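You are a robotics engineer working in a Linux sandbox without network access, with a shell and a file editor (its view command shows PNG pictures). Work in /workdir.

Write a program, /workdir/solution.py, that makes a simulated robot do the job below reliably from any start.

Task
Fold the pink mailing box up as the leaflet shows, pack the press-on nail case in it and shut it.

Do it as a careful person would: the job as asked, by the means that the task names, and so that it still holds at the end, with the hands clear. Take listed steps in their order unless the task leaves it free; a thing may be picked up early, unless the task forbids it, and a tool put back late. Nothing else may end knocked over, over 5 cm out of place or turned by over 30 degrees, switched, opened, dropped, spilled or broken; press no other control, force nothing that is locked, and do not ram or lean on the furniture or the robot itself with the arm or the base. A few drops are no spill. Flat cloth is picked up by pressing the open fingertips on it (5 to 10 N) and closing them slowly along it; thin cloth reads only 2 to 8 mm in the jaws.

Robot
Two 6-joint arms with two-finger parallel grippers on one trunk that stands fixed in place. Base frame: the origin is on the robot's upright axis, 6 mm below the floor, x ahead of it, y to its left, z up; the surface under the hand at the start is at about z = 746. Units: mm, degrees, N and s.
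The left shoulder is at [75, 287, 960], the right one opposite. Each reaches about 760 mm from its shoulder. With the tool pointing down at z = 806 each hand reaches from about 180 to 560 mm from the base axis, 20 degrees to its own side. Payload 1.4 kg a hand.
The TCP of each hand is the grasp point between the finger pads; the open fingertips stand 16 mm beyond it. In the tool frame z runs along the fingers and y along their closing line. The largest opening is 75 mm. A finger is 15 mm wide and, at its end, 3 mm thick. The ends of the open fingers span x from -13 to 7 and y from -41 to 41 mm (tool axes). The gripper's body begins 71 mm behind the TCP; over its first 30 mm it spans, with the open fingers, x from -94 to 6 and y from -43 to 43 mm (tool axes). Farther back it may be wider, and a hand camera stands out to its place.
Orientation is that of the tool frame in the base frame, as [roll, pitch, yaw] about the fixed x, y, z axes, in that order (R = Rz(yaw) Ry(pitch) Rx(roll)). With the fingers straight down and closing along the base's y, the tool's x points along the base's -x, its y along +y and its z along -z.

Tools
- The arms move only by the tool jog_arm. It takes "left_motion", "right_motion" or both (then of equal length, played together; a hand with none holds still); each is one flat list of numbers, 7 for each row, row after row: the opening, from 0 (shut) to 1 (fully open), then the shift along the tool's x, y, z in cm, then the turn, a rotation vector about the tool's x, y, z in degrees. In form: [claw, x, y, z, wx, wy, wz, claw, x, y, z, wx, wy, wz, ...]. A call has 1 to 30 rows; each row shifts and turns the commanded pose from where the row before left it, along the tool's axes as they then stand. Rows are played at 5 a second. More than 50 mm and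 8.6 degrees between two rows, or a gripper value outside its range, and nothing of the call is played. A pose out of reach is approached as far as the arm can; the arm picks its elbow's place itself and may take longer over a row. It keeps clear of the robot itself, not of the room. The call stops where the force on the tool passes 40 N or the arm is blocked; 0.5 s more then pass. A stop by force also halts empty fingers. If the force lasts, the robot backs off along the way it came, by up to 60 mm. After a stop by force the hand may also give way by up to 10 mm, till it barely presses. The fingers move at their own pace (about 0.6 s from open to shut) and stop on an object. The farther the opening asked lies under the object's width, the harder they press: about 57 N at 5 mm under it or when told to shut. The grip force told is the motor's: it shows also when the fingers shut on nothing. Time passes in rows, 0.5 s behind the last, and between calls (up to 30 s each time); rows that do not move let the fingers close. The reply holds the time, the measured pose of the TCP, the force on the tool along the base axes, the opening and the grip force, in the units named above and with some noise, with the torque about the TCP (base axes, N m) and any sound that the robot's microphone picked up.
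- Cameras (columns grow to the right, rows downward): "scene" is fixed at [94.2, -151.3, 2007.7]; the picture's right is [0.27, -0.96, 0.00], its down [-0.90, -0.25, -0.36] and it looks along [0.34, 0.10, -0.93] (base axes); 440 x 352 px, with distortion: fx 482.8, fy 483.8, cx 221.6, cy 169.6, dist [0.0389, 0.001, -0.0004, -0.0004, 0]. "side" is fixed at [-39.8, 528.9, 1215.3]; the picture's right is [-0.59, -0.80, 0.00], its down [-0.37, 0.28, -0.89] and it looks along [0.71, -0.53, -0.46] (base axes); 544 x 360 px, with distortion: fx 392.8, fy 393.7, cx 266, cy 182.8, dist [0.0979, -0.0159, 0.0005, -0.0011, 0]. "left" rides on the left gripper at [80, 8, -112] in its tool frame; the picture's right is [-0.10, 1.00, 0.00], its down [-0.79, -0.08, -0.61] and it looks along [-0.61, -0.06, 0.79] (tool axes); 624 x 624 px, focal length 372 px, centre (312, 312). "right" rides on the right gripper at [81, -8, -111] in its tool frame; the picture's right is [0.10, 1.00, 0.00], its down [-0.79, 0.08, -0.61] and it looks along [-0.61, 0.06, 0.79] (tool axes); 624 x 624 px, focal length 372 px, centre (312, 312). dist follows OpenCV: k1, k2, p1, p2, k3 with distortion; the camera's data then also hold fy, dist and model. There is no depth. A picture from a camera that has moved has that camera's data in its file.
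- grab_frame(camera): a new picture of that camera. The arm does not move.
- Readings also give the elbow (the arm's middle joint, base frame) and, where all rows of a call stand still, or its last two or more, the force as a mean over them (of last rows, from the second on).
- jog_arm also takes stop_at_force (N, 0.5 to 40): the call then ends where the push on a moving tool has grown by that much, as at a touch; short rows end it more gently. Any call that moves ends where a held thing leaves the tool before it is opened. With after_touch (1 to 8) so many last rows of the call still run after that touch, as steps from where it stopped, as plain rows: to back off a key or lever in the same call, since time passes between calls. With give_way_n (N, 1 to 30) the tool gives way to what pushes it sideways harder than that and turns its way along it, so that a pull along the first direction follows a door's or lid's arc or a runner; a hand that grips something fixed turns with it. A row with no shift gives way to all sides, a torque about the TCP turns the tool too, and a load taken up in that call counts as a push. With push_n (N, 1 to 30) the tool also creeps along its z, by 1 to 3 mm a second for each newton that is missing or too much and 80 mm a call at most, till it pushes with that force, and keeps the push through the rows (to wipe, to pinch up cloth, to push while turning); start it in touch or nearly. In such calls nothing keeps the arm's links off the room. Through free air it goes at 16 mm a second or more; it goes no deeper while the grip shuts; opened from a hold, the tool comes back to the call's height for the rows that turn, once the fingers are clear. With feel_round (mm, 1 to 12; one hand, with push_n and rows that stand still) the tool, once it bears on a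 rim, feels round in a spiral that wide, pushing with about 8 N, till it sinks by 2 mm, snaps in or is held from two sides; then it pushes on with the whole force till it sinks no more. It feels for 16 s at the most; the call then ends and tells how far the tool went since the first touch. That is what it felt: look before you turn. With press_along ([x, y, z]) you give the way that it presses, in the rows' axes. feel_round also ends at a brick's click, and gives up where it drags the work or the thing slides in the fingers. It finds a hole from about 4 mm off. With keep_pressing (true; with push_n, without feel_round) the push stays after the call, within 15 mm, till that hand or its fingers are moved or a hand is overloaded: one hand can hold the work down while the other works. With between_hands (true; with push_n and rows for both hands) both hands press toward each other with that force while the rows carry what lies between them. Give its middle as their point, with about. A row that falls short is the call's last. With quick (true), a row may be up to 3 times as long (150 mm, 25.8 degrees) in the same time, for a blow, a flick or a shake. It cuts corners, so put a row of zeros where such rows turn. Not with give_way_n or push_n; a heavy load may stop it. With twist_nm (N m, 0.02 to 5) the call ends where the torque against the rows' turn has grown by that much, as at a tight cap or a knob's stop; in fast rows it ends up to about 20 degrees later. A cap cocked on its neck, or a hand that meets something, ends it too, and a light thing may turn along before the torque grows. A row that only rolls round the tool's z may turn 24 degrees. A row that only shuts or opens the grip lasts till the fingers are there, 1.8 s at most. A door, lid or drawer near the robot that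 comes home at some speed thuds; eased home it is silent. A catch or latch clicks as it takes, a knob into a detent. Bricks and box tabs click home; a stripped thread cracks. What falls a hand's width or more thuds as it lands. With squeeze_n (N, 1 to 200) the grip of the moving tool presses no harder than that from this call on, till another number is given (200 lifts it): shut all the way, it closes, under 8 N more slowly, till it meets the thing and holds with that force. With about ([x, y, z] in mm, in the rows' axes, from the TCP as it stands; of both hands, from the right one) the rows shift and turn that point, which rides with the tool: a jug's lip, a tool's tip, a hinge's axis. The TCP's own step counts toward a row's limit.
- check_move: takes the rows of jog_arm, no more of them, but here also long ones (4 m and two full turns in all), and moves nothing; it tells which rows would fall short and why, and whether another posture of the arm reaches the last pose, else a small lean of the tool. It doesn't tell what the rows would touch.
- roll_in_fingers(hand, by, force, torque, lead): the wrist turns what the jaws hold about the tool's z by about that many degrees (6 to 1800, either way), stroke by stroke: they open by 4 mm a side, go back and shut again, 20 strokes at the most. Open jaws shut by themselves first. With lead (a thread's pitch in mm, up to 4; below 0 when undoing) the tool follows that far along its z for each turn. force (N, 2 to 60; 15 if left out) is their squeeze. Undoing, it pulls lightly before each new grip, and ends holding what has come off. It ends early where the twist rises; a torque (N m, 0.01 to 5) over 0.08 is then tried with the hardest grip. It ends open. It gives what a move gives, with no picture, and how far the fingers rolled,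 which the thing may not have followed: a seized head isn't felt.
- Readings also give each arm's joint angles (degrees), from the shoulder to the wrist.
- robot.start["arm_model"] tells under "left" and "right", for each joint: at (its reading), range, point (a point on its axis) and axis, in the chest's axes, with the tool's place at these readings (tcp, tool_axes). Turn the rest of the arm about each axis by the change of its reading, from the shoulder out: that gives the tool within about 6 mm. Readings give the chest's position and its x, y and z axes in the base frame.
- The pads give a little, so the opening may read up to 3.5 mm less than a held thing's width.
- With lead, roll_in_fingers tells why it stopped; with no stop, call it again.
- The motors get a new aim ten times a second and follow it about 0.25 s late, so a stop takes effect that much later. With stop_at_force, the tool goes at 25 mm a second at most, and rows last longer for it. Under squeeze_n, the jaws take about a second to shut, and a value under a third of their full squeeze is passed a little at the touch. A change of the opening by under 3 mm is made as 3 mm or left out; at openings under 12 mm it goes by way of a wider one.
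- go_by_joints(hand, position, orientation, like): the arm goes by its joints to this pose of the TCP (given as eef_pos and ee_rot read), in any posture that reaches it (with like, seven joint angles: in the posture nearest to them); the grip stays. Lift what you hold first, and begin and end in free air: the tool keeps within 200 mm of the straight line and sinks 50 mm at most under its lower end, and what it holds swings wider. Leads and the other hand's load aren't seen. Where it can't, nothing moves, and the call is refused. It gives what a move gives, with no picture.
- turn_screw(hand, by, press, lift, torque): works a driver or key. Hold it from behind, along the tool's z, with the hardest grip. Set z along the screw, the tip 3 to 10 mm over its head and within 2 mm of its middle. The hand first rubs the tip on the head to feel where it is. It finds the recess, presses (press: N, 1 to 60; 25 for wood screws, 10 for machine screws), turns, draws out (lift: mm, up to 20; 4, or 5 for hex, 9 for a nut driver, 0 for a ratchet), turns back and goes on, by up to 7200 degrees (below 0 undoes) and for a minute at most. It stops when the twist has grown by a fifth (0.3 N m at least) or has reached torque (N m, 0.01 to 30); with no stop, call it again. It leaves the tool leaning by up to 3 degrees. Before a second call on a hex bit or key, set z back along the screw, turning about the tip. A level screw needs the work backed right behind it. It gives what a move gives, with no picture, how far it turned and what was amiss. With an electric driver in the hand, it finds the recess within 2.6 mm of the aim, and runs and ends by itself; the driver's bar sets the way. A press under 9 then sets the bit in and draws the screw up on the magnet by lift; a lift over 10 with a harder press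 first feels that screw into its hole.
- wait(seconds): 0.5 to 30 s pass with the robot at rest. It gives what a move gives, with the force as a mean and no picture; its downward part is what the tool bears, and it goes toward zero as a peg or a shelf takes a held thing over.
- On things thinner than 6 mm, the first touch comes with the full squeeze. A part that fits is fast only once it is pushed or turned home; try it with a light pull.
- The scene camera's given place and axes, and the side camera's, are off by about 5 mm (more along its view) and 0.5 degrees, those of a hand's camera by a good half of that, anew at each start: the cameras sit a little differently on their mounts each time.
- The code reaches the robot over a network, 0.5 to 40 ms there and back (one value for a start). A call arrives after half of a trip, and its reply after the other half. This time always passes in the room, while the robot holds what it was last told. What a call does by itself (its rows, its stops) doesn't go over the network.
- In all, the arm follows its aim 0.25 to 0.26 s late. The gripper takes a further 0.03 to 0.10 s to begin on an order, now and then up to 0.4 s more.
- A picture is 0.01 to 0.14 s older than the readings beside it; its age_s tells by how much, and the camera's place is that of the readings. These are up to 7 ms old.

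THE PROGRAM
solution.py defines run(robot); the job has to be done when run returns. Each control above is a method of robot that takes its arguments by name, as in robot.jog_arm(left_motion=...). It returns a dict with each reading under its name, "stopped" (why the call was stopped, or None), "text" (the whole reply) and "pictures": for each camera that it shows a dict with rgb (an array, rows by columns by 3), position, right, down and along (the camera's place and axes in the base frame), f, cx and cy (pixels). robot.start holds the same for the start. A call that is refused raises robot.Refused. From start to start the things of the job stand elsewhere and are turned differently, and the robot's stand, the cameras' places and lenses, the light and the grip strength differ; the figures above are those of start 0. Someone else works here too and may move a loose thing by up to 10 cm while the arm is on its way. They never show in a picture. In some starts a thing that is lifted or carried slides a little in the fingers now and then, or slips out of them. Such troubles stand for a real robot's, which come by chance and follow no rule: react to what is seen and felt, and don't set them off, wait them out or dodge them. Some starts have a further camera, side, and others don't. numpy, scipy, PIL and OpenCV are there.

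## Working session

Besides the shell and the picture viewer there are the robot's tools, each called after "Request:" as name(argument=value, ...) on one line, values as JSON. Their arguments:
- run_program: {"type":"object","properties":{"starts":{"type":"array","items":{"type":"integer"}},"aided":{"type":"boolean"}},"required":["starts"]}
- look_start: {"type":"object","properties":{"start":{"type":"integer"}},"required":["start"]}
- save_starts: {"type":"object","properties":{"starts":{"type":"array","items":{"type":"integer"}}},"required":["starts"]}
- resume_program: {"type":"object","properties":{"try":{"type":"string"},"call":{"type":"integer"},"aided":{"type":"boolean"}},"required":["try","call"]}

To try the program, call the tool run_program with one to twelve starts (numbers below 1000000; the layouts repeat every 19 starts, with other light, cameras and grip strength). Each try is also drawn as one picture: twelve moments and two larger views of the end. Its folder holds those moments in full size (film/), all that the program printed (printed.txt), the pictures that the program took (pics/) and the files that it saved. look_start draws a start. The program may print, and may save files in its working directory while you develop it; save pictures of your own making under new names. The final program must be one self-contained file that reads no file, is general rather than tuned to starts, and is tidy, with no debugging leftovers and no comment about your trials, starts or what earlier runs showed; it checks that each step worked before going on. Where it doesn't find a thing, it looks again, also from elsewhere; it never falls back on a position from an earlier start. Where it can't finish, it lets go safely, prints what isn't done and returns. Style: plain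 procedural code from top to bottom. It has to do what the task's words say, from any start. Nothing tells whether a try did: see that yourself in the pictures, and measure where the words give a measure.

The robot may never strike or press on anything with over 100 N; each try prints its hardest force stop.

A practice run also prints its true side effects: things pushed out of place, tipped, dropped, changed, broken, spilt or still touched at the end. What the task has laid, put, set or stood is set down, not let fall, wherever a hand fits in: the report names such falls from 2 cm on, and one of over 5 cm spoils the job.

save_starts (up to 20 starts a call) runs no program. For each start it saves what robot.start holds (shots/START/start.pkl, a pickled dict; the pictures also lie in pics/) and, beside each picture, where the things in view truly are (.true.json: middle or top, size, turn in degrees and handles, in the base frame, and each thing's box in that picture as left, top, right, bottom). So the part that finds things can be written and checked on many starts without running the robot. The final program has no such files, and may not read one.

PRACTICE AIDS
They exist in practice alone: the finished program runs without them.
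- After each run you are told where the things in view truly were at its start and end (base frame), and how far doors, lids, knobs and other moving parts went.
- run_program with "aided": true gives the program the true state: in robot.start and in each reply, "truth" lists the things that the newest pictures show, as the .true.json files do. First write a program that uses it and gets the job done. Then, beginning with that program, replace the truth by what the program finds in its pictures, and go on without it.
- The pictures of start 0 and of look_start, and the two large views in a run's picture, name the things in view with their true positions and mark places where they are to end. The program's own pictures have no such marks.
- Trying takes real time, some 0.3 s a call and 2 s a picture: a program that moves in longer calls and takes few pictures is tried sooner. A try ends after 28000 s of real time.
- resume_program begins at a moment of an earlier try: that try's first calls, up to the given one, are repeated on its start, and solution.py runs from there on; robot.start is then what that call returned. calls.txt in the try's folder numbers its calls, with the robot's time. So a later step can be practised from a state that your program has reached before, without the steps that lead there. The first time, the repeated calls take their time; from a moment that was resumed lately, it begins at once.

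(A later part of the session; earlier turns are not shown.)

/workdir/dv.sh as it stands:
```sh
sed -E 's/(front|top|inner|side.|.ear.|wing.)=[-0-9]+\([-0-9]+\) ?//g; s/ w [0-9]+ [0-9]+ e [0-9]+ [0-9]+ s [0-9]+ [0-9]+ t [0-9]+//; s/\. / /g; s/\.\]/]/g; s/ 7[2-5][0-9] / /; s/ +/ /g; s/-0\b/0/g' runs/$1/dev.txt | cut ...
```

Request:
run_program(starts=[2,3,4,5,7,15,16,18], aided=true)

```text
start 2: the program ran to its end; ended at 1020 s after 546 calls; force stops 2, the hardest at 40 N; side effects: none; picture: runs/092_start2/film.png
truly, at the start (base frame, mm): pink mailing box middle [470.0, 251.0, 740.0], turned 53.0 degrees; press-on nail case middle [680.0, -36.0, 750.0], turned -99.0 degrees; pink mailing box inside top [469.0, 252.0, 742.0], turned 53.0 degrees; pink mailing box left back ear middle [333.0, 219.0, 740.0], turned to 0.0 degrees (shut 90.0, open 0.0); pink mailing box left lid wing middle [268.0, 280.0, 740.0], turned to 0.0 degrees (shut 90.0, open 0.0); pink mailing box back wall middle [397.0, 305.0, 740.0], turned to -0.0 degrees (shut 90.0, open 0.0); pink mailing box lid middle [329.0, 357.0, 740.0], turned to 0.0 degrees (shut 90.0, open 0.0); pink mailing box left side middle [405.0, 164.0, 740.0], turned to 0.0 degrees (shut 90.0, open 0.0); pink mailing box lid flap middle [264.0, 405.0, 740.0], turned to 0.0 degrees (shut 90.0, open 0.0); pink mailing box right lid wing middle [385.0, 437.0, 740.0], turned to 0.0 degrees (shut 90.0, open 0.0); pink mailing box right back ear middle [462.0, 391.0, 740.0], turned to 0.0 degrees (shut 90.0, open 0.0); pink mailing box left front ear middle [479.0, 109.0, 740.0], turned to -0.0 degrees (shut 90.0, open 0.0); pink mailing box front wall middle [543.0, 196.0, 740.0], turned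 to -0.0 degrees (shut 90.0, open 0.0); pink mailing box right side middle [535.0, 337.0, 740.0], turned to 0.0 degrees (shut 90.0, open 0.0); pink mailing box wall top middle [562.0, 182.0, 740.0], turned to -0.0 degrees (shut 90.0, open 0.0); pink mailing box inner wall middle [582.0, 167.0, 740.0], turned to 0.0 degrees (shut 90.0, open 0.0)
truly, at the end (base frame, mm): pink mailing box middle [430.0, 39.0, 740.0], turned 15.0 degrees; press-on nail case middle [428.0, 44.0, 753.0], turned -162.0 degrees; pink mailing box inside top [430.0, 40.0, 742.0], turned 15.0 degrees; pink mailing box left back ear middle [353.0, 86.0, 762.0], turned to 89.3 degrees (shut 90.0, open 0.0); pink mailing box back wall middle [412.0, 107.0, 762.0], turned to 87.2 degrees (shut 90.0, open 0.0); pink mailing box right back ear middle [473.0, 119.0, 762.0], turned to 89.3 degrees (shut 90.0, open 0.0); pink mailing box lid middle [428.0, 46.0, 782.0], turned to 93.9 degrees (shut 90.0, open 0.0); pink mailing box left front ear middle [390.0, -40.0, 762.0], turned to 89.5 degrees (shut 90.0, open 0.0); pink mailing box left lid wing middle [351.0, 22.0, 766.0], turned to 96.5 degrees (shut 90.0, open 0.0); pink mailing box left side middle [346.0, 16.0, 762.0], turned to 89.3 degrees (shut 90.0, open 0.0); pink mailing box wall top middle [447.0, -25.0, 784.0], turned to 89.4 degrees (shut 90.0, open 0.0); pink mailing box front wall middle [448.0, -28.0, 762.0], turned to 89.3 degrees (shut 90.0, open 0.0); pink mailing box right lid wing middle [506.0, 64.0, 766.0], turned to 97.1 degrees (shut 90.0, open 0.0); pink mailing box inner wall middle [446.0, -21.0, 762.0], turned to 89.7 degrees (shut 90.0, open 0.0); pink mailing box lid flap middle [445.0, -17.0, 764.0], turned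 to 85.7 degrees (shut 90.0, open 0.0); pink mailing box right side middle [514.0, 61.0, 762.0], turned to 89.5 degrees (shut 90.0, open 0.0)
truly, parts that move: pink mailing box left back ear turns from 90 (shut) to 0 (open) degrees: 0 at the start, -9 to 172 on the way, 89.3 at the end; pink mailing box left lid wing turns from 90 (shut) to 0 (open) degrees: 0 at the start, 0 to 172 on the way, 96.5 at the end; pink mailing box back wall turns from 90 (shut) to 0 (open) degrees: -0 at the start, -0.6 to 90.7 on the way, 87.2 at the end; pink mailing box lid turns from 90 (shut) to 0 (open) degrees: 0 at the start, -0.1 to 93.9 on the way, 93.9 at the end; pink mailing box left side turns from 90 (shut) to 0 (open) degrees: 0 at the start, 0 to 138.3 on the way, 89.3 at the end; pink mailing box lid flap turns from 90 (shut) to 0 (open) degrees: 0 at the start, 0 to 130.8 on the way, 85.7 at the end; pink mailing box right lid wing turns from 90 (shut) to 0 (open) degrees: 0 at the start, 0 to 172 on the way, 97.1 at the end; pink mailing box right back ear turns from 90 (shut) to 0 (open) degrees: 0 at the start, -12.1 to 172 on the way, 89.3 at the end
Trouble with the left side: left hand, stopped in row 4 (left hand): the force on the tool passed its limit at 40 N (the readings are from after the stop); the commanded pose is now the measured one
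Trouble with the left side: left hand, stopped in row 4 (left hand): the force on the tool passed its limit at 40 N (the readings are from after the stop); the commanded pose is now the measured one
end | b 87 l 94 f 86 w 96 97 e 89 89 s 89 90 t 89 [430.  39. 738.  15.]

start 3: the program ran to its end; ended at 930 s after 495 calls; force stops 0; side effects: none; picture: runs/092_start3/film.png
truly, at the start (base frame, mm): pink mailing box middle [477.0, 88.0, 735.0], turned 48.0 degrees; press-on nail case middle [662.0, -75.0, 745.0], turned 174.0 degrees; pink mailing box inside top [476.0, 89.0, 737.0], turned 48.0 degrees; pink mailing box lid middle [347.0, 207.0, 735.0], turned to 0.0 degrees (shut 90.0, open 0.0); pink mailing box lid flap middle [287.0, 262.0, 735.0], turned to 0.0 degrees (shut 90.0, open 0.0); pink mailing box left lid wing middle [279.0, 136.0, 735.0], turned to 0.0 degrees (shut 90.0, open 0.0); pink mailing box back wall middle [410.0, 149.0, 735.0], turned to -0.0 degrees (shut 90.0, open 0.0); pink mailing box right lid wing middle [411.0, 281.0, 735.0], turned to 0.0 degrees (shut 90.0, open 0.0); pink mailing box left back ear middle [338.0, 69.0, 735.0], turned to 0.0 degrees (shut 90.0, open 0.0); pink mailing box right back ear middle [483.0, 229.0, 735.0], turned to 0.0 degrees (shut 90.0, open 0.0); pink mailing box left side middle [404.0, 8.0, 735.0], turned to 0.0 degrees (shut 90.0, open 0.0); pink mailing box right side middle [550.0, 168.0, 735.0], turned to 0.0 degrees (shut 90.0, open 0.0); leaflet middle [535.0, 415.0, 867.0], turned -31.0 degrees; pink mailing box front wall middle [544.0, 27.0, 735.0], turned to -0.0 degrees (shut 90.0, open 0.0); pink mailing box left front ear middle [473.0, -54.0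, 735.0], turned to -0.0 degrees (shut 90.0, open 0.0); pink mailing box wall top middle [563.0, 10.0, 735.0], turned to -0.0 degrees (shut 90.0, open 0.0)
truly, at the end (base frame, mm): pink mailing box middle [412.0, -23.0, 735.0], turned 17.0 degrees; press-on nail case middle [418.0, -12.0, 748.0], turned -163.0 degrees; pink mailing box inside top [411.0, -21.0, 737.0], turned 17.0 degrees; leaflet middle [535.0, 415.0, 867.0], turned -31.0 degrees; pink mailing box left front ear middle [374.0, -103.0, 757.0], turned to 89.5 degrees (shut 90.0, open 0.0); pink mailing box wall top middle [431.0, -86.0, 779.0], turned to 85.1 degrees (shut 90.0, open 0.0); pink mailing box front wall middle [432.0, -89.0, 757.0], turned to 89.3 degrees (shut 90.0, open 0.0); pink mailing box lid flap middle [429.0, -78.0, 763.0], turned to 87.0 degrees (shut 90.0, open 0.0); pink mailing box inner wall middle [430.0, -82.0, 758.0], turned to 93.9 degrees (shut 90.0, open 0.0); pink mailing box left side middle [329.0, -48.0, 757.0], turned to 89.3 degrees (shut 90.0, open 0.0); pink mailing box left lid wing middle [334.0, -42.0, 763.0], turned to 97.3 degrees (shut 90.0, open 0.0); pink mailing box back wall middle [391.0, 44.0, 757.0], turned to 87.0 degrees (shut 90.0, open 0.0); pink mailing box left back ear middle [333.0, 22.0, 757.0], turned to 89.3 degrees (shut 90.0, open 0.0); pink mailing box lid middle [410.0, -16.0, 779.0], turned to 92.4 degrees (shut 90.0, open 0.0); pink mailing box right back ear middle [452.0, 58.0, 757.0], turned to 89.3 degrees (shut 90.0, open 0.0); pink mailing box right front ear middle [488.0, -69.0, 757.0], turned to 89.5 degrees (shut 90.0, open 0.0)
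truly, parts that move: pink mailing box lid turns from 90 (shut) to 0 (open) degrees: 0 at the start, -0.1 to 93.2 on the way, 92.4 at the end; pink mailing box lid flap turns from 90 (shut) to 0 (open) degrees: 0 at the start, 0 to 145.1 on the way, 87 at the end; pink mailing box left lid wing turns from 90 (shut) to 0 (open) degrees: 0 at the start, 0 to 172 on the way, 97.3 at the end; pink mailing box back wall turns from 90 (shut) to 0 (open) degrees: -0 at the start, -0.7 to 90.7 on the way, 87 at the end; pink mailing box right lid wing turns from 90 (shut) to 0 (open) degrees: 0 at the start, 0 to 172 on the way, 97.3 at the end; pink mailing box left back ear turns from 90 (shut) to 0 (open) degrees: 0 at the start, -7.3 to 172 on the way, 89.3 at the end; pink mailing box right back ear turns from 90 (shut) to 0 (open) degrees: 0 at the start, -9.7 to 172 on the way, 89.3 at the end; pink mailing box left side turns from 90 (shut) to 0 (open) degrees: 0 at the start, 0 to 137.6 on the way, 89.3 at the end
Trouble with the front wall: left hand, row 8 (row 8: the arm would meet the other arm; short by 19.0 mm and 0.0 degrees)
end | b 87 l 92 f 87 w 97 97 e 89 89 s 89 89 t 85 [412. -23. 734.  17.]

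start 4: the program ran to its end; ended at 1011 s after 523 calls; force stops 2, the hardest at 40 N; side effects: none; picture: runs/092_start4/film.png
truly, at the start (base frame, mm): pink mailing box middle [437.0, 188.0, 737.0], turned 89.0 degrees; press-on nail case middle [662.0, 37.0, 746.0], turned -99.0 degrees; pink mailing box inside top [435.0, 188.0, 738.0], turned 89.0 degrees; pink mailing box right lid wing middle [259.0, 289.0, 737.0], turned to 0.0 degrees (shut 90.0, open 0.0); pink mailing box right back ear middle [348.0, 297.0, 737.0], turned to 0.0 degrees (shut 90.0, open 0.0); pink mailing box back wall middle [346.0, 190.0, 737.0], turned to -0.0 degrees (shut 90.0, open 0.0); pink mailing box lid middle [260.0, 191.0, 737.0], turned to -0.0 degrees (shut 90.0, open 0.0); pink mailing box lid flap middle [179.0, 192.0, 737.0], turned to 0.0 degrees (shut 90.0, open 0.0); pink mailing box right side middle [438.0, 296.0, 737.0], turned to 0.0 degrees (shut 90.0, open 0.0); pink mailing box left lid wing middle [256.0, 93.0, 737.0], turned to 0.0 degrees (shut 90.0, open 0.0); pink mailing box left back ear middle [345.0, 82.0, 737.0], turned to 0.0 degrees (shut 90.0, open 0.0); pink mailing box left side middle [435.0, 80.0, 737.0], turned to 0.0 degrees (shut 90.0, open 0.0); pink mailing box front wall middle [528.0, 187.0, 737.0], turned to -0.0 degrees (shut 90.0, open 0.0); pink mailing box right front ear middle [531.0, 295.0, 737.0], turned to -0.0 degrees (shut 90.0, open 0.0); pink mailing box wall top middle [552.0, 186.0, 737.0], turned to -0.0 degrees (shut 90.0, open 0.0); pink mailing box inner wall middle [577.0, 186.0, 737.0], turned to 0.0 degrees (shut 90.0, open 0.0)
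truly, at the end (base frame, mm): pink mailing box middle [423.0, 37.0, 737.0], turned 14.0 degrees; press-on nail case middle [421.0, 41.0, 749.0], turned -164.0 degrees; pink mailing box inside top [423.0, 39.0, 738.0], turned 14.0 degrees; pink mailing box left back ear middle [346.0, 86.0, 758.0], turned to 89.3 degrees (shut 90.0, open 0.0); pink mailing box back wall middle [406.0, 105.0, 758.0], turned to 87.2 degrees (shut 90.0, open 0.0); pink mailing box right back ear middle [467.0, 117.0, 758.0], turned to 89.3 degrees (shut 90.0, open 0.0); pink mailing box lid middle [421.0, 44.0, 778.0], turned to 94.3 degrees (shut 90.0, open 0.0); pink mailing box left front ear middle [382.0, -41.0, 759.0], turned to 89.5 degrees (shut 90.0, open 0.0); pink mailing box left lid wing middle [344.0, 22.0, 762.0], turned to 95.1 degrees (shut 90.0, open 0.0); pink mailing box left side middle [339.0, 16.0, 758.0], turned to 89.4 degrees (shut 90.0, open 0.0); pink mailing box wall top middle [440.0, -27.0, 780.0], turned to 88.9 degrees (shut 90.0, open 0.0); pink mailing box front wall middle [440.0, -30.0, 758.0], turned to 89.3 degrees (shut 90.0, open 0.0); pink mailing box right lid wing middle [500.0, 62.0, 762.0], turned to 95.8 degrees (shut 90.0, open 0.0); pink mailing box inner wall middle [439.0, -23.0, 759.0], turned to 90.2 degrees (shut 90.0, open 0.0); pink mailing box lid flap middle [438.0, -18.0, 759.0], turned to 85.3 degrees (shut 90.0, open 0.0); pink mailing box right side middle [507.0, 59.0, 758.0], turned to 89.4 degrees (shut 90.0, open 0.0)
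truly, parts that move: pink mailing box right lid wing turns from 90 (shut) to 0 (open) degrees: 0 at the start, 0 to 172 on the way, 95.8 at the end; pink mailing box right back ear turns from 90 (shut) to 0 (open) degrees: 0 at the start, -7.4 to 172 on the way, 89.3 at the end; pink mailing box back wall turns from 90 (shut) to 0 (open) degrees: -0 at the start, -0.8 to 90.7 on the way, 87.2 at the end; pink mailing box lid turns from 90 (shut) to 0 (open) degrees: -0 at the start, -0.6 to 94.3 on the way, 94.3 at the end; pink mailing box lid flap turns from 90 (shut) to 0 (open) degrees: 0 at the start, 0 to 111.9 on the way, 85.3 at the end; pink mailing box right side turns from 90 (shut) to 0 (open) degrees: 0 at the start, 0 to 137.8 on the way, 89.4 at the end; pink mailing box left lid wing turns from 90 (shut) to 0 (open) degrees: 0 at the start, 0 to 172 on the way, 95.1 at the end; pink mailing box left back ear turns from 90 (shut) to 0 (open) degrees: 0 at the start, -12 to 172 on the way, 89.3 at the end
Trouble with the right side: left hand, stopped in row 2 (left hand): the force on the tool passed its limit at 40 N (the readings are from after the stop); the commanded pose is now the measured one
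Trouble with the right side: left hand, stopped in row 2 (left hand): the force on the tool passed its limit at 40 N (the readings are from after the stop); the commanded pose is now the measured one
end | b 87 l 94 f 85 w 95 96 e 89 89 s 89 89 t 89 [423.  37. 736.  14.]

start 5: the program ran to its end; ended at 1016 s after 523 calls; force stops 1, the hardest at 40 N; side effects: none; picture: runs/092_start5/film.png
truly, at the start (base frame, mm): pink mailing box middle [499.0, -32.0, 750.0], turned 17.0 degrees; press-on nail case middle [598.0, -318.0, 759.0], turned 46.0 degrees; pink mailing box inside top [499.0, -31.0, 751.0], turned 17.0 degrees; pink mailing box left back ear middle [370.0, 23.0, 750.0], turned to 0.0 degrees (shut 90.0, open 0.0); pink mailing box left lid wing middle [353.0, 111.0, 750.0], turned to 0.0 degrees (shut 90.0, open 0.0); pink mailing box left side middle [396.0, -64.0, 750.0], turned to 0.0 degrees (shut 90.0, open 0.0); pink mailing box lid middle [448.0, 136.0, 750.0], turned to 0.0 degrees (shut 90.0, open 0.0); pink mailing box back wall middle [473.0, 55.0, 750.0], turned to -0.0 degrees (shut 90.0, open 0.0); pink mailing box lid flap middle [424.0, 214.0, 750.0], turned to 0.0 degrees (shut 90.0, open 0.0); pink mailing box left front ear middle [423.0, -152.0, 750.0], turned to -0.0 degrees (shut 90.0, open 0.0); pink mailing box right lid wing middle [541.0, 168.0, 750.0], turned to 0.0 degrees (shut 90.0, open 0.0); pink mailing box front wall middle [525.0, -119.0, 750.0], turned to -0.0 degrees (shut 90.0, open 0.0); pink mailing box right back ear middle [576.0, 85.0, 750.0], turned to 0.0 degrees (shut 90.0, open 0.0); pink mailing box wall top middle [533.0, -143.0, 750.0], turned to -0.0 degrees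 (shut 90.0, open 0.0); pink mailing box right side middle [603.0, -1.0, 750.0], turned to 0.0 degrees (shut 90.0, open 0.0); pink mailing box inner wall middle [540.0, -166.0, 750.0], turned to 0.0 degrees (shut 90.0, open 0.0)
truly, at the end (base frame, mm): pink mailing box middle [414.0, -16.0, 750.0], turned 13.0 degrees; press-on nail case middle [409.0, -10.0, 762.0], turned 15.0 degrees; pink mailing box inside top [414.0, -14.0, 751.0], turned 13.0 degrees; pink mailing box left front ear middle [371.0, -93.0, 772.0], turned to 89.5 degrees (shut 90.0, open 0.0); pink mailing box wall top middle [429.0, -80.0, 793.0], turned to 86.7 degrees (shut 90.0, open 0.0); pink mailing box front wall middle [430.0, -83.0, 771.0], turned to 89.3 degrees (shut 90.0, open 0.0); pink mailing box inner wall middle [428.0, -76.0, 772.0], turned to 92.3 degrees (shut 90.0, open 0.0); pink mailing box lid flap middle [427.0, -72.0, 773.0], turned to 85.8 degrees (shut 90.0, open 0.0); pink mailing box back wall middle [399.0, 53.0, 771.0], turned to 87.2 degrees (shut 90.0, open 0.0); pink mailing box left back ear middle [339.0, 35.0, 771.0], turned to 89.4 degrees (shut 90.0, open 0.0); pink mailing box left side middle [330.0, -35.0, 771.0], turned to 89.3 degrees (shut 90.0, open 0.0); pink mailing box left lid wing middle [335.0, -29.0, 776.0], turned to 95.0 degrees (shut 90.0, open 0.0); pink mailing box right back ear middle [461.0, 62.0, 771.0], turned to 89.3 degrees (shut 90.0, open 0.0); pink mailing box lid middle [413.0, -9.0, 792.0], turned to 93.7 degrees (shut 90.0, open 0.0); pink mailing box right front ear middle [487.0, -67.0, 772.0], turned to 89.5 degrees (shut 90.0, open 0.0); pink mailing box right lid wing middle [492.0, 7.0, 776.0], turned to 96.9 degrees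 (shut 90.0, open 0.0)
truly, parts that move: pink mailing box left back ear turns from 90 (shut) to 0 (open) degrees: 0 at the start, -16.2 to 172 on the way, 89.4 at the end; pink mailing box left lid wing turns from 90 (shut) to 0 (open) degrees: 0 at the start, 0 to 172 on the way, 95 at the end; pink mailing box left side turns from 90 (shut) to 0 (open) degrees: 0 at the start, 0 to 142 on the way, 89.3 at the end; pink mailing box lid turns from 90 (shut) to 0 (open) degrees: 0 at the start, -0.1 to 93.7 on the way, 93.7 at the end; pink mailing box back wall turns from 90 (shut) to 0 (open) degrees: -0 at the start, -0.9 to 90.7 on the way, 87.2 at the end; pink mailing box lid flap turns from 90 (shut) to 0 (open) degrees: 0 at the start, 0 to 133.1 on the way, 85.8 at the end; pink mailing box left front ear turns from 90 (shut) to 0 (open) degrees: -0 at the start, -16.3 to 172 on the way, 89.5 at the end; pink mailing box right lid wing turns from 90 (shut) to 0 (open) degrees: 0 at the start, 0 to 172 on the way, 96.9 at the end
Trouble with the left side: left hand, stopped in row 4 (left hand): the force on the tool passed its limit at 40 N (the readings are from after the stop); the commanded pose is now the measured one
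Trouble with the front wall: left hand, row 6 (row 6: the arm would meet the other arm; short by 8.0 mm and 0.0 degrees)
While letting go: left hand, row 1 (row 1: the arm would meet the other arm; short by 17.0 mm and 0.0 degrees)
Trouble with shutting the lid: it does not look done
end | b 87 l 94 f 86 w 95 97 e 89 89 s 89 89 t 87 [414. -16. 748.  13.]

start 7: the program ran to its end; ended at 1049 s after 533 calls; force stops 0; side effects: none; picture: runs/092_start7/film.png
truly, at the start (base frame, mm): pink mailing box middle [517.0, 9.0, 734.0], turned 48.0 degrees; press-on nail case middle [643.0, -288.0, 744.0], turned -94.0 degrees; pink mailing box inside top [515.0, 11.0, 736.0], turned 48.0 degrees; pink mailing box left lid wing middle [318.0, 56.0, 734.0], turned to 0.0 degrees (shut 90.0, open 0.0); pink mailing box lid flap middle [325.0, 182.0, 734.0], turned to 0.0 degrees (shut 90.0, open 0.0); pink mailing box lid middle [386.0, 127.0, 734.0], turned to 0.0 degrees (shut 90.0, open 0.0); pink mailing box left back ear middle [377.0, -10.0, 734.0], turned to 0.0 degrees (shut 90.0, open 0.0); pink mailing box back wall middle [449.0, 70.0, 734.0], turned to -0.0 degrees (shut 90.0, open 0.0); pink mailing box right lid wing middle [449.0, 202.0, 734.0], turned to 0.0 degrees (shut 90.0, open 0.0); pink mailing box right back ear middle [522.0, 150.0, 734.0], turned to 0.0 degrees (shut 90.0, open 0.0); pink mailing box left side middle [444.0, -71.0, 734.0], turned to 0.0 degrees (shut 90.0, open 0.0); pink mailing box right side middle [589.0, 90.0, 734.0], turned to 0.0 degrees (shut 90.0, open 0.0); pink mailing box front wall middle [584.0, -51.0, 734.0], turned to -0.0 degrees (shut 90.0, open 0.0); pink mailing box left front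 ear middle [513.0, -133.0, 734.0], turned to -0.0 degrees (shut 90.0, open 0.0); pink mailing box wall top middle [602.0, -68.0, 734.0], turned to -0.0 degrees (shut 90.0, open 0.0); pink mailing box right front ear middle [658.0, 28.0, 734.0], turned to -0.0 degrees (shut 90.0, open 0.0)
truly, at the end (base frame, mm): pink mailing box middle [434.0, -5.0, 734.0], turned 14.0 degrees; press-on nail case middle [430.0, -3.0, 747.0], turned 14.0 degrees; pink mailing box inside top [433.0, -4.0, 736.0], turned 14.0 degrees; pink mailing box left front ear middle [392.0, -84.0, 756.0], turned to 89.5 degrees (shut 90.0, open 0.0); pink mailing box wall top middle [450.0, -69.0, 778.0], turned to 86.6 degrees (shut 90.0, open 0.0); pink mailing box left back ear middle [357.0, 44.0, 756.0], turned to 89.4 degrees (shut 90.0, open 0.0); pink mailing box back wall middle [417.0, 63.0, 756.0], turned to 87.1 degrees (shut 90.0, open 0.0); pink mailing box front wall middle [450.0, -73.0, 756.0], turned to 89.3 degrees (shut 90.0, open 0.0); pink mailing box inner wall middle [449.0, -66.0, 757.0], turned to 92.5 degrees (shut 90.0, open 0.0); pink mailing box lid flap middle [448.0, -61.0, 758.0], turned to 85.7 degrees (shut 90.0, open 0.0); pink mailing box left side middle [349.0, -26.0, 756.0], turned to 89.3 degrees (shut 90.0, open 0.0); pink mailing box left lid wing middle [354.0, -20.0, 760.0], turned to 95.4 degrees (shut 90.0, open 0.0); pink mailing box right back ear middle [478.0, 74.0, 756.0], turned to 89.4 degrees (shut 90.0, open 0.0); pink mailing box lid middle [432.0, 2.0, 776.0], turned to 93.8 degrees (shut 90.0, open 0.0); pink mailing box right front ear middle [507.0, -55.0, 756.0], turned to 89.5 degrees (shut 90.0, open 0.0); pink mailing box right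 lid wing middle [512.0, 19.0, 760.0], turned to 90.8 degrees (shut 90.0, open 0.0)
truly, parts that move: pink mailing box left lid wing turns from 90 (shut) to 0 (open) degrees: 0 at the start, 0 to 172 on the way, 95.4 at the end; pink mailing box lid flap turns from 90 (shut) to 0 (open) degrees: 0 at the start, 0 to 118.8 on the way, 85.7 at the end; pink mailing box lid turns from 90 (shut) to 0 (open) degrees: 0 at the start, -0.1 to 93.8 on the way, 93.8 at the end; pink mailing box left back ear turns from 90 (shut) to 0 (open) degrees: 0 at the start, -17.8 to 172 on the way, 89.4 at the end; pink mailing box back wall turns from 90 (shut) to 0 (open) degrees: -0 at the start, -0.8 to 90.7 on the way, 87.1 at the end; pink mailing box right lid wing turns from 90 (shut) to 0 (open) degrees: 0 at the start, 0 to 172 on the way, 90.8 at the end; pink mailing box right back ear turns from 90 (shut) to 0 (open) degrees: 0 at the start, -25 to 172 on the way, 89.4 at the end; pink mailing box left side turns from 90 (shut) to 0 (open) degrees: 0 at the start, 0 to 142.6 on the way, 89.3 at the end
Trouble with the back ears: it does not look done
Trouble with packing the case: right hand, stopped in row 6 (right hand): the held thing left the tool; the commanded pose is now the measured one
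end | b 87 l 94 f 86 w 95 91 e 89 89 s 89 89 t 87 [434.  -5. 732.  14.]

start 15: the program ran to its end; ended at 1103 s after 554 calls; force stops 0; side effects: none; picture: runs/092_start15/film.png
truly, at the start (base frame, mm): pink mailing box middle [448.0, 145.0, 751.0], turned 174.0 degrees; press-on nail case middle [606.0, -134.0, 760.0], turned 26.0 degrees; pink mailing box inside top [448.0, 144.0, 752.0], turned 174.0 degrees; pink mailing box right front ear middle [350.0, 248.0, 751.0], turned to -0.0 degrees (shut 90.0, open 0.0); pink mailing box right side middle [341.0, 156.0, 751.0], turned to 0.0 degrees (shut 90.0, open 0.0); pink mailing box front wall middle [457.0, 236.0, 751.0], turned to -0.0 degrees (shut 90.0, open 0.0); pink mailing box wall top middle [460.0, 260.0, 751.0], turned to -0.0 degrees (shut 90.0, open 0.0); pink mailing box right back ear middle [332.0, 66.0, 751.0], turned to 0.0 degrees (shut 90.0, open 0.0); pink mailing box inner wall middle [462.0, 285.0, 751.0], turned to 0.0 degrees (shut 90.0, open 0.0); pink mailing box back wall middle [439.0, 55.0, 751.0], turned to -0.0 degrees (shut 90.0, open 0.0); pink mailing box left front ear middle [565.0, 227.0, 751.0], turned to -0.0 degrees (shut 90.0, open 0.0); pink mailing box right lid wing middle [333.0, -23.0, 751.0], turned to 0.0 degrees (shut 90.0, open 0.0); pink mailing box left side middle [556.0, 135.0, 751.0], turned to 0.0 degrees (shut 90.0, open 0.0); pink mailing box lid middle [431.0, -30.0, 751.0], turned to 0.0 degrees (shut 90.0, open 0.0); pink mailing box left back ear middle [547.0, 45.0, 751.0], turned to 0.0 degrees (shut 90.0, open 0.0); pink mailing box left lid wing middle [528.0, -42.0, 751.0], turned to 0.0 degrees (shut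 90.0, open 0.0)
truly, at the end (base frame, mm): pink mailing box middle [413.0, 10.0, 751.0], turned 11.0 degrees; press-on nail case middle [413.0, 15.0, 763.0], turned 11.0 degrees; pink mailing box inside top [412.0, 11.0, 752.0], turned 11.0 degrees; pink mailing box lid flap middle [397.0, 87.0, 922.0], turned to 51.3 degrees (shut 90.0, open 0.0); pink mailing box lid middle [394.0, 102.0, 848.0], turned to 41.8 degrees (shut 90.0, open 0.0); pink mailing box left lid wing middle [318.0, 71.0, 850.0], turned to 95.3 degrees (shut 90.0, open 0.0); pink mailing box right lid wing middle [476.0, 102.0, 850.0], turned to 97.0 degrees (shut 90.0, open 0.0); pink mailing box back wall middle [396.0, 91.0, 767.0], turned to 50.1 degrees (shut 90.0, open 0.0); pink mailing box left front ear middle [367.0, -67.0, 773.0], turned to 89.5 degrees (shut 90.0, open 0.0); pink mailing box left back ear middle [339.0, 61.0, 773.0], turned to 92.3 degrees (shut 90.0, open 0.0); pink mailing box wall top middle [426.0, -55.0, 794.0], turned to 79.8 degrees (shut 90.0, open 0.0); pink mailing box right back ear middle [461.0, 86.0, 773.0], turned to 91.1 degrees (shut 90.0, open 0.0); pink mailing box front wall middle [426.0, -58.0, 772.0], turned to 89.4 degrees (shut 90.0, open 0.0); pink mailing box inner wall middle [425.0, -51.0, 774.0], turned to 99.1 degrees (shut 90.0, open 0.0); pink mailing box left side middle [327.0, -7.0, 772.0], turned to 88.8 degrees (shut 90.0, open 0.0); pink mailing box right front ear middle [484.0, -43.0, 773.0], turned to 89.5 degrees (shut 90.0, open 0.0)
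truly, parts that move: pink mailing box right front ear turns from 90 (shut) to 0 (open) degrees: -0 at the start, -42.2 to 172 on the way, 89.5 at the end; pink mailing box right side turns from 90 (shut) to 0 (open) degrees: 0 at the start, 0 to 152.6 on the way, 88.9 at the end; pink mailing box front wall turns from 90 (shut) to 0 (open) degrees: -0 at the start, -0.3 to 92.3 on the way, 89.4 at the end; pink mailing box wall top turns from 90 (shut) to 0 (open) degrees: -0 at the start, -0.3 to 87 on the way, 79.8 at the end; pink mailing box right back ear turns from 90 (shut) to 0 (open) degrees: 0 at the start, -42.7 to 172 on the way, 91.1 at the end; pink mailing box inner wall turns from 90 (shut) to 0 (open) degrees: 0 at the start, 0 to 131.4 on the way, 99.1 at the end; pink mailing box back wall turns from 90 (shut) to 0 (open) degrees: -0 at the start, -0.6 to 90.8 on the way, 50.1 at the end; pink mailing box left front ear turns from 90 (shut) to 0 (open) degrees: -0 at the start, -6.1 to 172 on the way, 89.5 at the end
Trouble with the front wall: left hand, row 7 (row 7: the arm would meet the other arm; short by 10.0 mm and 0.0 degrees)
Trouble with shutting the lid: the lid is not where it should be
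Trouble with shutting the lid: the lid does not come over
Trouble with shutting the lid: the lid does not come over
Trouble with shutting the lid: the lid does not come over
end | b 50 l 42 f 51 w 95 97 e 92 91 s 89 89 t 80 [413.  10. 750.  11.]

start 16: the program ran to its end; ended at 1261 s after 718 calls; force stops 0; side effects: none; picture: runs/092_start16/film.png
truly, at the start (base frame, mm): pink mailing box middle [347.0, 76.0, 744.0], turned 40.0 degrees; press-on nail case middle [381.0, -203.0, 754.0], turned 118.0 degrees; pink mailing box inside top [346.0, 77.0, 746.0], turned 40.0 degrees; pink mailing box back wall middle [288.0, 145.0, 744.0], turned to -0.0 degrees (shut 90.0, open 0.0); pink mailing box left front ear middle [325.0, -65.0, 744.0], turned to -0.0 degrees (shut 90.0, open 0.0); pink mailing box right back ear middle [371.0, 214.0, 744.0], turned to 0.0 degrees (shut 90.0, open 0.0); pink mailing box lid middle [233.0, 210.0, 744.0], turned to 0.0 degrees (shut 90.0, open 0.0); pink mailing box left back ear middle [206.0, 74.0, 744.0], turned to 0.0 degrees (shut 90.0, open 0.0); pink mailing box right side middle [429.0, 146.0, 744.0], turned to 0.0 degrees (shut 90.0, open 0.0); pink mailing box right lid wing middle [306.0, 276.0, 744.0], turned to 0.0 degrees (shut 90.0, open 0.0); pink mailing box left side middle [265.0, 6.0, 744.0], turned to 0.0 degrees (shut 90.0, open 0.0); pink mailing box left lid wing middle [156.0, 148.0, 744.0], turned to 0.0 degrees (shut 90.0, open 0.0); pink mailing box front wall middle [406.0, 7.0, 744.0], turned to -0.0 degrees (shut 90.0, open 0.0); pink mailing box inner wall middle [438.0, -31.0, 744.0], turned to 0.0 degrees (shut 90.0, open 0.0); pink mailing box wall top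 middle [422.0, -12.0, 744.0], turned to -0.0 degrees (shut 90.0, open 0.0); pink mailing box lid flap middle [180.0, 272.0, 744.0], turned to 0.0 degrees (shut 90.0, open 0.0)
truly, at the end (base frame, mm): pink mailing box middle [427.0, -13.0, 744.0], turned 16.0 degrees; press-on nail case middle [424.0, -6.0, 757.0], turned -164.0 degrees; pink mailing box inside top [426.0, -11.0, 746.0], turned 16.0 degrees; pink mailing box lid flap middle [412.0, 38.0, 913.0], turned to 40.8 degrees (shut 90.0, open 0.0); pink mailing box lid middle [404.0, 65.0, 841.0], turned to 50.3 degrees (shut 90.0, open 0.0); pink mailing box left lid wing middle [331.0, 27.0, 840.0], turned to 93.5 degrees (shut 90.0, open 0.0); pink mailing box left front ear middle [387.0, -93.0, 766.0], turned to 89.5 degrees (shut 90.0, open 0.0); pink mailing box wall top middle [445.0, -77.0, 788.0], turned to 83.8 degrees (shut 90.0, open 0.0); pink mailing box right lid wing middle [487.0, 72.0, 840.0], turned to 94.4 degrees (shut 90.0, open 0.0); pink mailing box front wall middle [445.0, -80.0, 766.0], turned to 89.3 degrees (shut 90.0, open 0.0); pink mailing box inner wall middle [444.0, -73.0, 767.0], turned to 95.2 degrees (shut 90.0, open 0.0); pink mailing box left side middle [343.0, -37.0, 766.0], turned to 89.0 degrees (shut 90.0, open 0.0); pink mailing box back wall middle [404.0, 66.0, 761.0], turned to 52.3 degrees (shut 90.0, open 0.0); pink mailing box left back ear middle [348.0, 34.0, 766.0], turned to 88.8 degrees (shut 90.0, open 0.0); pink mailing box right back ear middle [469.0, 68.0, 766.0], turned to 88.7 degrees (shut 90.0, open 0.0); pink mailing box right front ear middle [502.0, -60.0, 766.0], turned to 89.5 degrees (shut 90.0, open 0.0)
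truly, parts that move: pink mailing box back wall turns from 90 (shut) to 0 (open) degrees: -0 at the start, -0.6 to 91.5 on the way, 52.3 at the end; pink mailing box left front ear turns from 90 (shut) to 0 (open) degrees: -0 at the start, -9.2 to 172 on the way, 89.5 at the end; pink mailing box right back ear turns from 90 (shut) to 0 (open) degrees: 0 at the start, -12.6 to 172 on the way, 88.7 at the end; pink mailing box lid turns from 90 (shut) to 0 (open) degrees: 0 at the start, 0 to 85.3 on the way, 50.3 at the end; pink mailing box left back ear turns from 90 (shut) to 0 (open) degrees: 0 at the start, -9.2 to 172 on the way, 88.8 at the end; pink mailing box right side turns from 90 (shut) to 0 (open) degrees: 0 at the start, 0 to 140.1 on the way, 89.1 at the end; pink mailing box right lid wing turns from 90 (shut) to 0 (open) degrees: 0 at the start, 0 to 172 on the way, 94.4 at the end; pink mailing box left side turns from 90 (shut) to 0 (open) degrees: 0 at the start, 0 to 138.4 on the way, 89 at the end
Trouble with shutting the lid: the flap does not go in
Trouble with shutting the lid: the flap does not go in
Trouble with shutting the lid: the lid has sprung open
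Trouble with shutting the lid: the flap does not go in
Traceback (most recent call last):
  File "/workdir/dev.py", line 62, in todo
    if a<=i<b: attempt(*st); mark('s%d'%i); S.dev.state('  done',st[0])
               ~~~~~~~^^^^^
  File "/workdir/main.py", line 1541, in attempt
    raise Balked(title)
main.Balked: shutting the lid

end | b 52 l 50 f 41 w 94 94 e 89 89 s 89 89 t 84 [427. -13. 742.  16.]

start 18: the program ran to its end; ended at 1146 s after 597 calls; force stops 0; side effects: none; picture: runs/092_start18/film.png
truly, at the start (base frame, mm): pink mailing box middle [474.0, 229.0, 734.0], turned 64.0 degrees; press-on nail case middle [647.0, -19.0, 743.0], turned -146.0 degrees; pink mailing box inside top [473.0, 230.0, 735.0], turned 64.0 degrees; pink mailing box lid middle [315.0, 306.0, 734.0], turned to 0.0 degrees (shut 90.0, open 0.0); pink mailing box back wall middle [392.0, 269.0, 734.0], turned to -0.0 degrees (shut 90.0, open 0.0); pink mailing box left lid wing middle [270.0, 219.0, 734.0], turned to 0.0 degrees (shut 90.0, open 0.0); pink mailing box left back ear middle [346.0, 171.0, 734.0], turned to 0.0 degrees (shut 90.0, open 0.0); pink mailing box lid flap middle [242.0, 341.0, 734.0], turned to 0.0 degrees (shut 90.0, open 0.0); pink mailing box right lid wing middle [356.0, 395.0, 734.0], turned to 0.0 degrees (shut 90.0, open 0.0); pink mailing box right back ear middle [440.0, 366.0, 734.0], turned to 0.0 degrees (shut 90.0, open 0.0); pink mailing box left side middle [427.0, 132.0, 734.0], turned to 0.0 degrees (shut 90.0, open 0.0); pink mailing box right side middle [521.0, 327.0, 734.0], turned to 0.0 degrees (shut 90.0, open 0.0); pink mailing box front wall middle [556.0, 190.0, 734.0], turned to -0.0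 degrees (shut 90.0, open 0.0); pink mailing box left front ear middle [511.0, 92.0, 734.0], turned to -0.0 degrees (shut 90.0, open 0.0); pink mailing box wall top middle [578.0, 179.0, 734.0], turned to -0.0 degrees (shut 90.0, open 0.0); pink mailing box right front ear middle [605.0, 286.0, 734.0], turned to -0.0 degrees (shut 90.0, open 0.0)
truly, at the end (base frame, mm): pink mailing box middle [423.0, 14.0, 734.0], turned 9.0 degrees; press-on nail case middle [417.0, 19.0, 746.0], turned -169.0 degrees; pink mailing box inside top [423.0, 16.0, 735.0], turned 9.0 degrees; pink mailing box lid flap middle [415.0, 67.0, 900.0], turned to 51.0 degrees (shut 90.0, open 0.0); pink mailing box lid middle [410.0, 95.0, 830.0], turned to 51.3 degrees (shut 90.0, open 0.0); pink mailing box left lid wing middle [331.0, 67.0, 829.0], turned to 86.8 degrees (shut 90.0, open 0.0); pink mailing box right lid wing middle [494.0, 92.0, 829.0], turned to 90.4 degrees (shut 90.0, open 0.0); pink mailing box left back ear middle [351.0, 70.0, 755.0], turned to 88.9 degrees (shut 90.0, open 0.0); pink mailing box back wall middle [410.0, 96.0, 750.0], turned to 51.0 degrees (shut 90.0, open 0.0); pink mailing box left front ear middle [374.0, -60.0, 755.0], turned to 89.5 degrees (shut 90.0, open 0.0); pink mailing box wall top middle [433.0, -51.0, 777.0], turned to 82.0 degrees (shut 90.0, open 0.0); pink mailing box front wall middle [433.0, -55.0, 755.0], turned to 89.4 degrees (shut 90.0, open 0.0); pink mailing box right back ear middle [474.0, 87.0, 755.0], turned to 91.9 degrees (shut 90.0, open 0.0); pink mailing box inner wall middle [432.0, -48.0, 756.0], turned to 97.0 degrees (shut 90.0, open 0.0); pink mailing box left side middle [337.0, 1.0, 755.0], turned to 89.6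 degrees (shut 90.0, open 0.0); pink mailing box right front ear middle [492.0, -42.0, 755.0], turned to 89.6 degrees (shut 90.0, open 0.0)
truly, parts that move: pink mailing box lid turns from 90 (shut) to 0 (open) degrees: 0 at the start, -0.2 to 88.2 on the way, 51.3 at the end; pink mailing box back wall turns from 90 (shut) to 0 (open) degrees: -0 at the start, -0.8 to 90.7 on the way, 51 at the end; pink mailing box left lid wing turns from 90 (shut) to 0 (open) degrees: 0 at the start, 0 to 172 on the way, 86.8 at the end; pink mailing box left back ear turns from 90 (shut) to 0 (open) degrees: 0 at the start, -15 to 172 on the way, 88.9 at the end; pink mailing box lid flap turns from 90 (shut) to 0 (open) degrees: 0 at the start, 0 to 105.7 on the way, 51 at the end; pink mailing box right lid wing turns from 90 (shut) to 0 (open) degrees: 0 at the start, 0 to 172 on the way, 90.4 at the end; pink mailing box right back ear turns from 90 (shut) to 0 (open) degrees: 0 at the start, -15.8 to 172 on the way, 91.9 at the end; pink mailing box left side turns from 90 (shut) to 0 (open) degrees: 0 at the start, 0 to 141.6 on the way, 89.6 at the end
Trouble with shutting the lid: the flap does not go in
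Trouble with shutting the lid: the lid does not stay down
Trouble with shutting the lid: the lid does not come over
Trouble with shutting the lid: the lid does not come over
Traceback (most recent call last):
  File "/workdir/dev.py", line 62, in todo
    if a<=i<b: attempt(*st); mark('s%d'%i); S.dev.state('  done',st[0])
               ~~~~~~~^^^^^
  File "/workdir/main.py", line 1541, in attempt
    raise Balked(title)
main.Balked: shutting the lid

end | b 51 l 51 f 51 w 87 90 e 89 92 s 90 90 t 82 [423.  14. 732.   9.]
```

```bash
cd /workdir; for s in 16 18; do echo == $s; sh dv.sh 092_start$s | awk '/done raising the lid/{p=1} p{print} /Trouble/{if(p)exit}' | cut -c1-140; done
```

```text
== 16
 done raising the lid #433 [416 -7 15] est [-7 -2 -1 -1] back=34(33) lid=0(3) flap=51(50) 
 check #448 [417 -10 14] est [-4 -1 -1 0] back=91(88) lid=62(65) flap=51(51) 
 check #451 [417 -10 14] est [-3 -3 -1 0] back=91(90) lid=63(64) flap=51(51) 
 tuck 154 [-65 93] [-1 0 1] [ 0 0 0 0 0 0] L [-6 71 29] | b 91 l 63 f 55 [419 -11 15]
 tuck 155 [-63 87] [2 0 3] [ 0 0 0 -1 0 0] L [-6 71 29] | b 90 l 64 f 62 [420 -10 16]
 tuck 156 [-60 81] [ 2 -2 0] [ 0 0 0 0 1 0] L [-6 71 29] | b 90 l 66 f 70 [420 -10 16]
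 tuck 158 [-57 76] [ 2 -3 -1] [ 0 0 0 0 0 0] L [-6 72 29] | b 88 l 70 f 76 [420 -10 16]
 tuck 158 [-51 74] [ 1 -5 -3] [ 0 0 -1 1 0 0] L [-8 73 27] | b 85 l 75 f 79 [420 -9 16]
 check #460 [420 -9 16] est [-4 -1 -1 -1] back=85(87) lid=75(74) flap=79(95) 
 tuck 158 [-51 74] [-1 -4 -2] [ 1 0 -1 1 0 0] L [-9 72 26] | b 85 l 75 f 86 [421 -8 17]
 check #463 [421 -8 17] est [-4 -1 -1 -1] back=85(85) lid=75(74) flap=86(95) 
 tuck 158 [-51 74] [ 5 -1 3] [ 1 0 0 0 -1 0] L [-8 71 26] | b 84 l 74 f 89 [423 -6 18]
 check #466 [423 -6 18] est [-8 -2 -1 0] back=84(87) lid=74(71) flap=89(95) 
 tuck 160 [-52 68] [ 5 -2 3] [ 1 0 0 0 -1 0] L [-5 70 27] | b 85 l 78 f 82 [423 -5 18]
 check #469 [423 -5 18] est [-9 -3 -1 0] back=85(87) lid=78(77) flap=82(95) 
 tuck 160 [-52 68] [ 5 -3 1] [ 1 1 0 1 -1 0] L [-4 69 27] | b 85 l 79 f 80 [423 -5 18]
 check #472 [423 -5 18] est [-10 -3 -1 0] back=85(89) lid=79(77) flap=80(95) 
 tuck 160 [-52 68] [ 6 -3 1] [ 1 1 1 1 -2 1] L [-3 70 26] | b 85 l 79 f 79 [422 -5 18]
 check #475 [422 -5 18] est [-9 -2 -1 0] back=85(87) lid=79(78) flap=79(95) 
 tuck 160 [-52 68] [ 3 -3 1] [ 2 1 1 2 -1 1] L [-4 71 26] | b 85 l 79 f 79 [420 -5 16]
 check #478 [420 -5 16] est [-6 0 -1 1] back=85(87) lid=79(79) flap=79(95) 
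 tuck 160 [-52 68] [ 1 -3 1] [ 2 1 1 2 -1 1] L [-6 69 25] | b 85 l 79 f 79 [419 -4 17]
 check #481 [419 -4 17] est [-6 0 -1 0] back=85(87) lid=79(79) flap=79(95) 
 tuck 160 [-52 68] [ 0 -3 0] [ 2 1 1 2 -1 1] L [-6 70 24] | b 85 l 79 f 79 [418 -4 16]
 check #484 [418 -4 16] est [-6 0 -1 0] back=85(88) lid=79(78) flap=79(95) 
 tuck 160 [-52 68] [ 2 -3 0] [ 2 1 1 2 -1 1] L [-6 69 24] | b 85 l 79 f 79 [418 -3 16]
 check #487 [418 -3 16] est [-6 0 -1 0] back=85(89) lid=79(76) flap=79(95) 
 tuck 160 [-52 68] [ 2 -4 1] [ 2 1 1 1 -2 1] L [-6 68 24] | b 85 l 79 f 79 [417 -3 16]
 check #490 [417 -3 16] est [-5 0 -1 1] back=85(87) lid=79(78) flap=79(95) 
 tuck 160 [-52 68] [ 1 -4 1] [ 2 1 1 1 -2 1] L [-6 69 23] | b 85 l 79 f 79 [417 -3 16]
 check #493 [417 -3 16] est [-6 0 -1 0] back=85(88) lid=79(78) flap=79(95) 
 tuck 160 [-52 68] [ 2 -4 1] [ 2 1 1 2 -2 0] L [-6 69 23] | b 85 l 79 f 79 [417 -3 16]
 check #496 [417 -3 16] est [-6 0 -1 1] back=85(87) lid=79(78) flap=79(95) 
 tuck 160 [-52 68] [ 2 -3 0] [ 2 2 0 2 -3 0] L [-6 69 24] | b 85 l 79 f 79 [417 -2 16]
 check #499 [417 -2 16] est [-6 0 -1 1] back=85(88) lid=79(78) flap=79(95) 
 tuck 160 [-52 68] [ 2 -4 0] [ 2 2 0 3 -3 0] L [-6 69 23] | b 85 l 79 f 79 [417 -2 16]
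 check #502 [417 -2 16] est [-6 0 -1 1] back=85(88) lid=79(77) flap=79(95) 
 tuck 160 [-52 68] [ 2 -3 1] [ 2 2 0 3 -3 0] L [-6 69 23] | b 85 l 79 f 79 [416 -2 15]
 check #505 [416 -2 15] est [-5 0 -1 1] back=85(89) lid=79(77) flap=79(95) 
 off | b 91 l 84 f 44 [415 -9 15]
 check #516 [417 -15 16] est [-2 -5 -1 0] back=84(85) lid=70(69) flap=44(59) 
Trouble with shutting the lid: the flap does not go in
== 18
 done raising the lid #450 [419 16 13] est [-6 8 0 2] back=35(35) flap=51(50) 
 check #465 [425 7 10] est [-2 13 -1 2] back=91(87) lid=55(59) flap=51(51) 
 check #468 [425 7 10] est [-1 13 -1 2] back=91(92) lid=63(62) flap=51(53) 
 tuck 154 [-65 93] [-1 -1 0] [ 0 0 -1 0 0 0] L [-11 77 31] | b 91 l 62 f 58 [424 7 11]
 tuck 155 [-63 87] [-4 -1 -4] [ 0 0 -1 1 0 0] L [-11 77 31] | b 91 l 65 f 62 [423 10 10]
 tuck 156 [-60 81] [-1 0 0] [ 0 0 -2 1 0 0] L [-11 78 31] | b 91 l 66 f 63 [423 15 10]
 tuck 158 [-57 76] [ 0 0 -1] [ 0 0 -2 1 0 0] L [-11 78 31] | b 90 l 68 f 65 [423 18 10]
 tuck 158 [-51 74] [ 2 -3 -1] [ 0 0 -2 1 0 0] L [-13 79 31] | b 90 l 70 f 68 [424 19 11]
 check #477 [424 19 11] est [-1 12 -1 2] back=90(92) lid=70(69) flap=68(95) 
 tuck 158 [-51 74] [ 5 -8 -3] [ 1 0 -1 0 0 0] L [-12 67 30] | b 90 l 70 f 81 [426 21 12]
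 check #480 [426 21 12] est [-1 14 -1 2] back=90(91) lid=70(70) flap=81(94) 
 tuck 158 [-51 74] [ 1 -5 -1] [ 1 0 -1 0 -1 0] L [-13 67 29] | b 85 l 74 f 85 [426 22 12]
 check #483 [426 22 12] est [-1 14 -1 3] back=85(85) lid=74(76) flap=85(95) 
 tuck 158 [-51 74] [ 6 -1 6] [ 1 0 -1 0 -2 0] L [-14 66 28] | b 84 l 74 f 87 [427 22 13]
 check #486 [427 22 13] est [-2 14 -1 2] back=84(86) lid=74(73) flap=87(95) 
 tuck 160 [-52 67] [ 9 -1 7] [ 1 0 -1 0 -1 1] L [-13 66 30] | b 85 l 75 f 90 [427 23 13]
 check #489 [427 23 13] est [-1 13 -1 2] back=85(86) lid=75(76) flap=90(95) 
 tuck 163 [-53 61] [ 7 -2 3] [ 1 0 0 1 -2 1] L [-14 68 28] | b 86 l 83 f 63 [426 25 13]
 check #492 [426 25 13] est [-3 12 -1 2] back=86(91) lid=83(80) flap=63(95) 
 off | b 89 l 86 f 39 [420 22 10]
 check #503 [422 19 10] est [-1 13 -1 3] back=84(84) lid=70(70) flap=39(59) 
Trouble with shutting the lid: the flap does not go in
```

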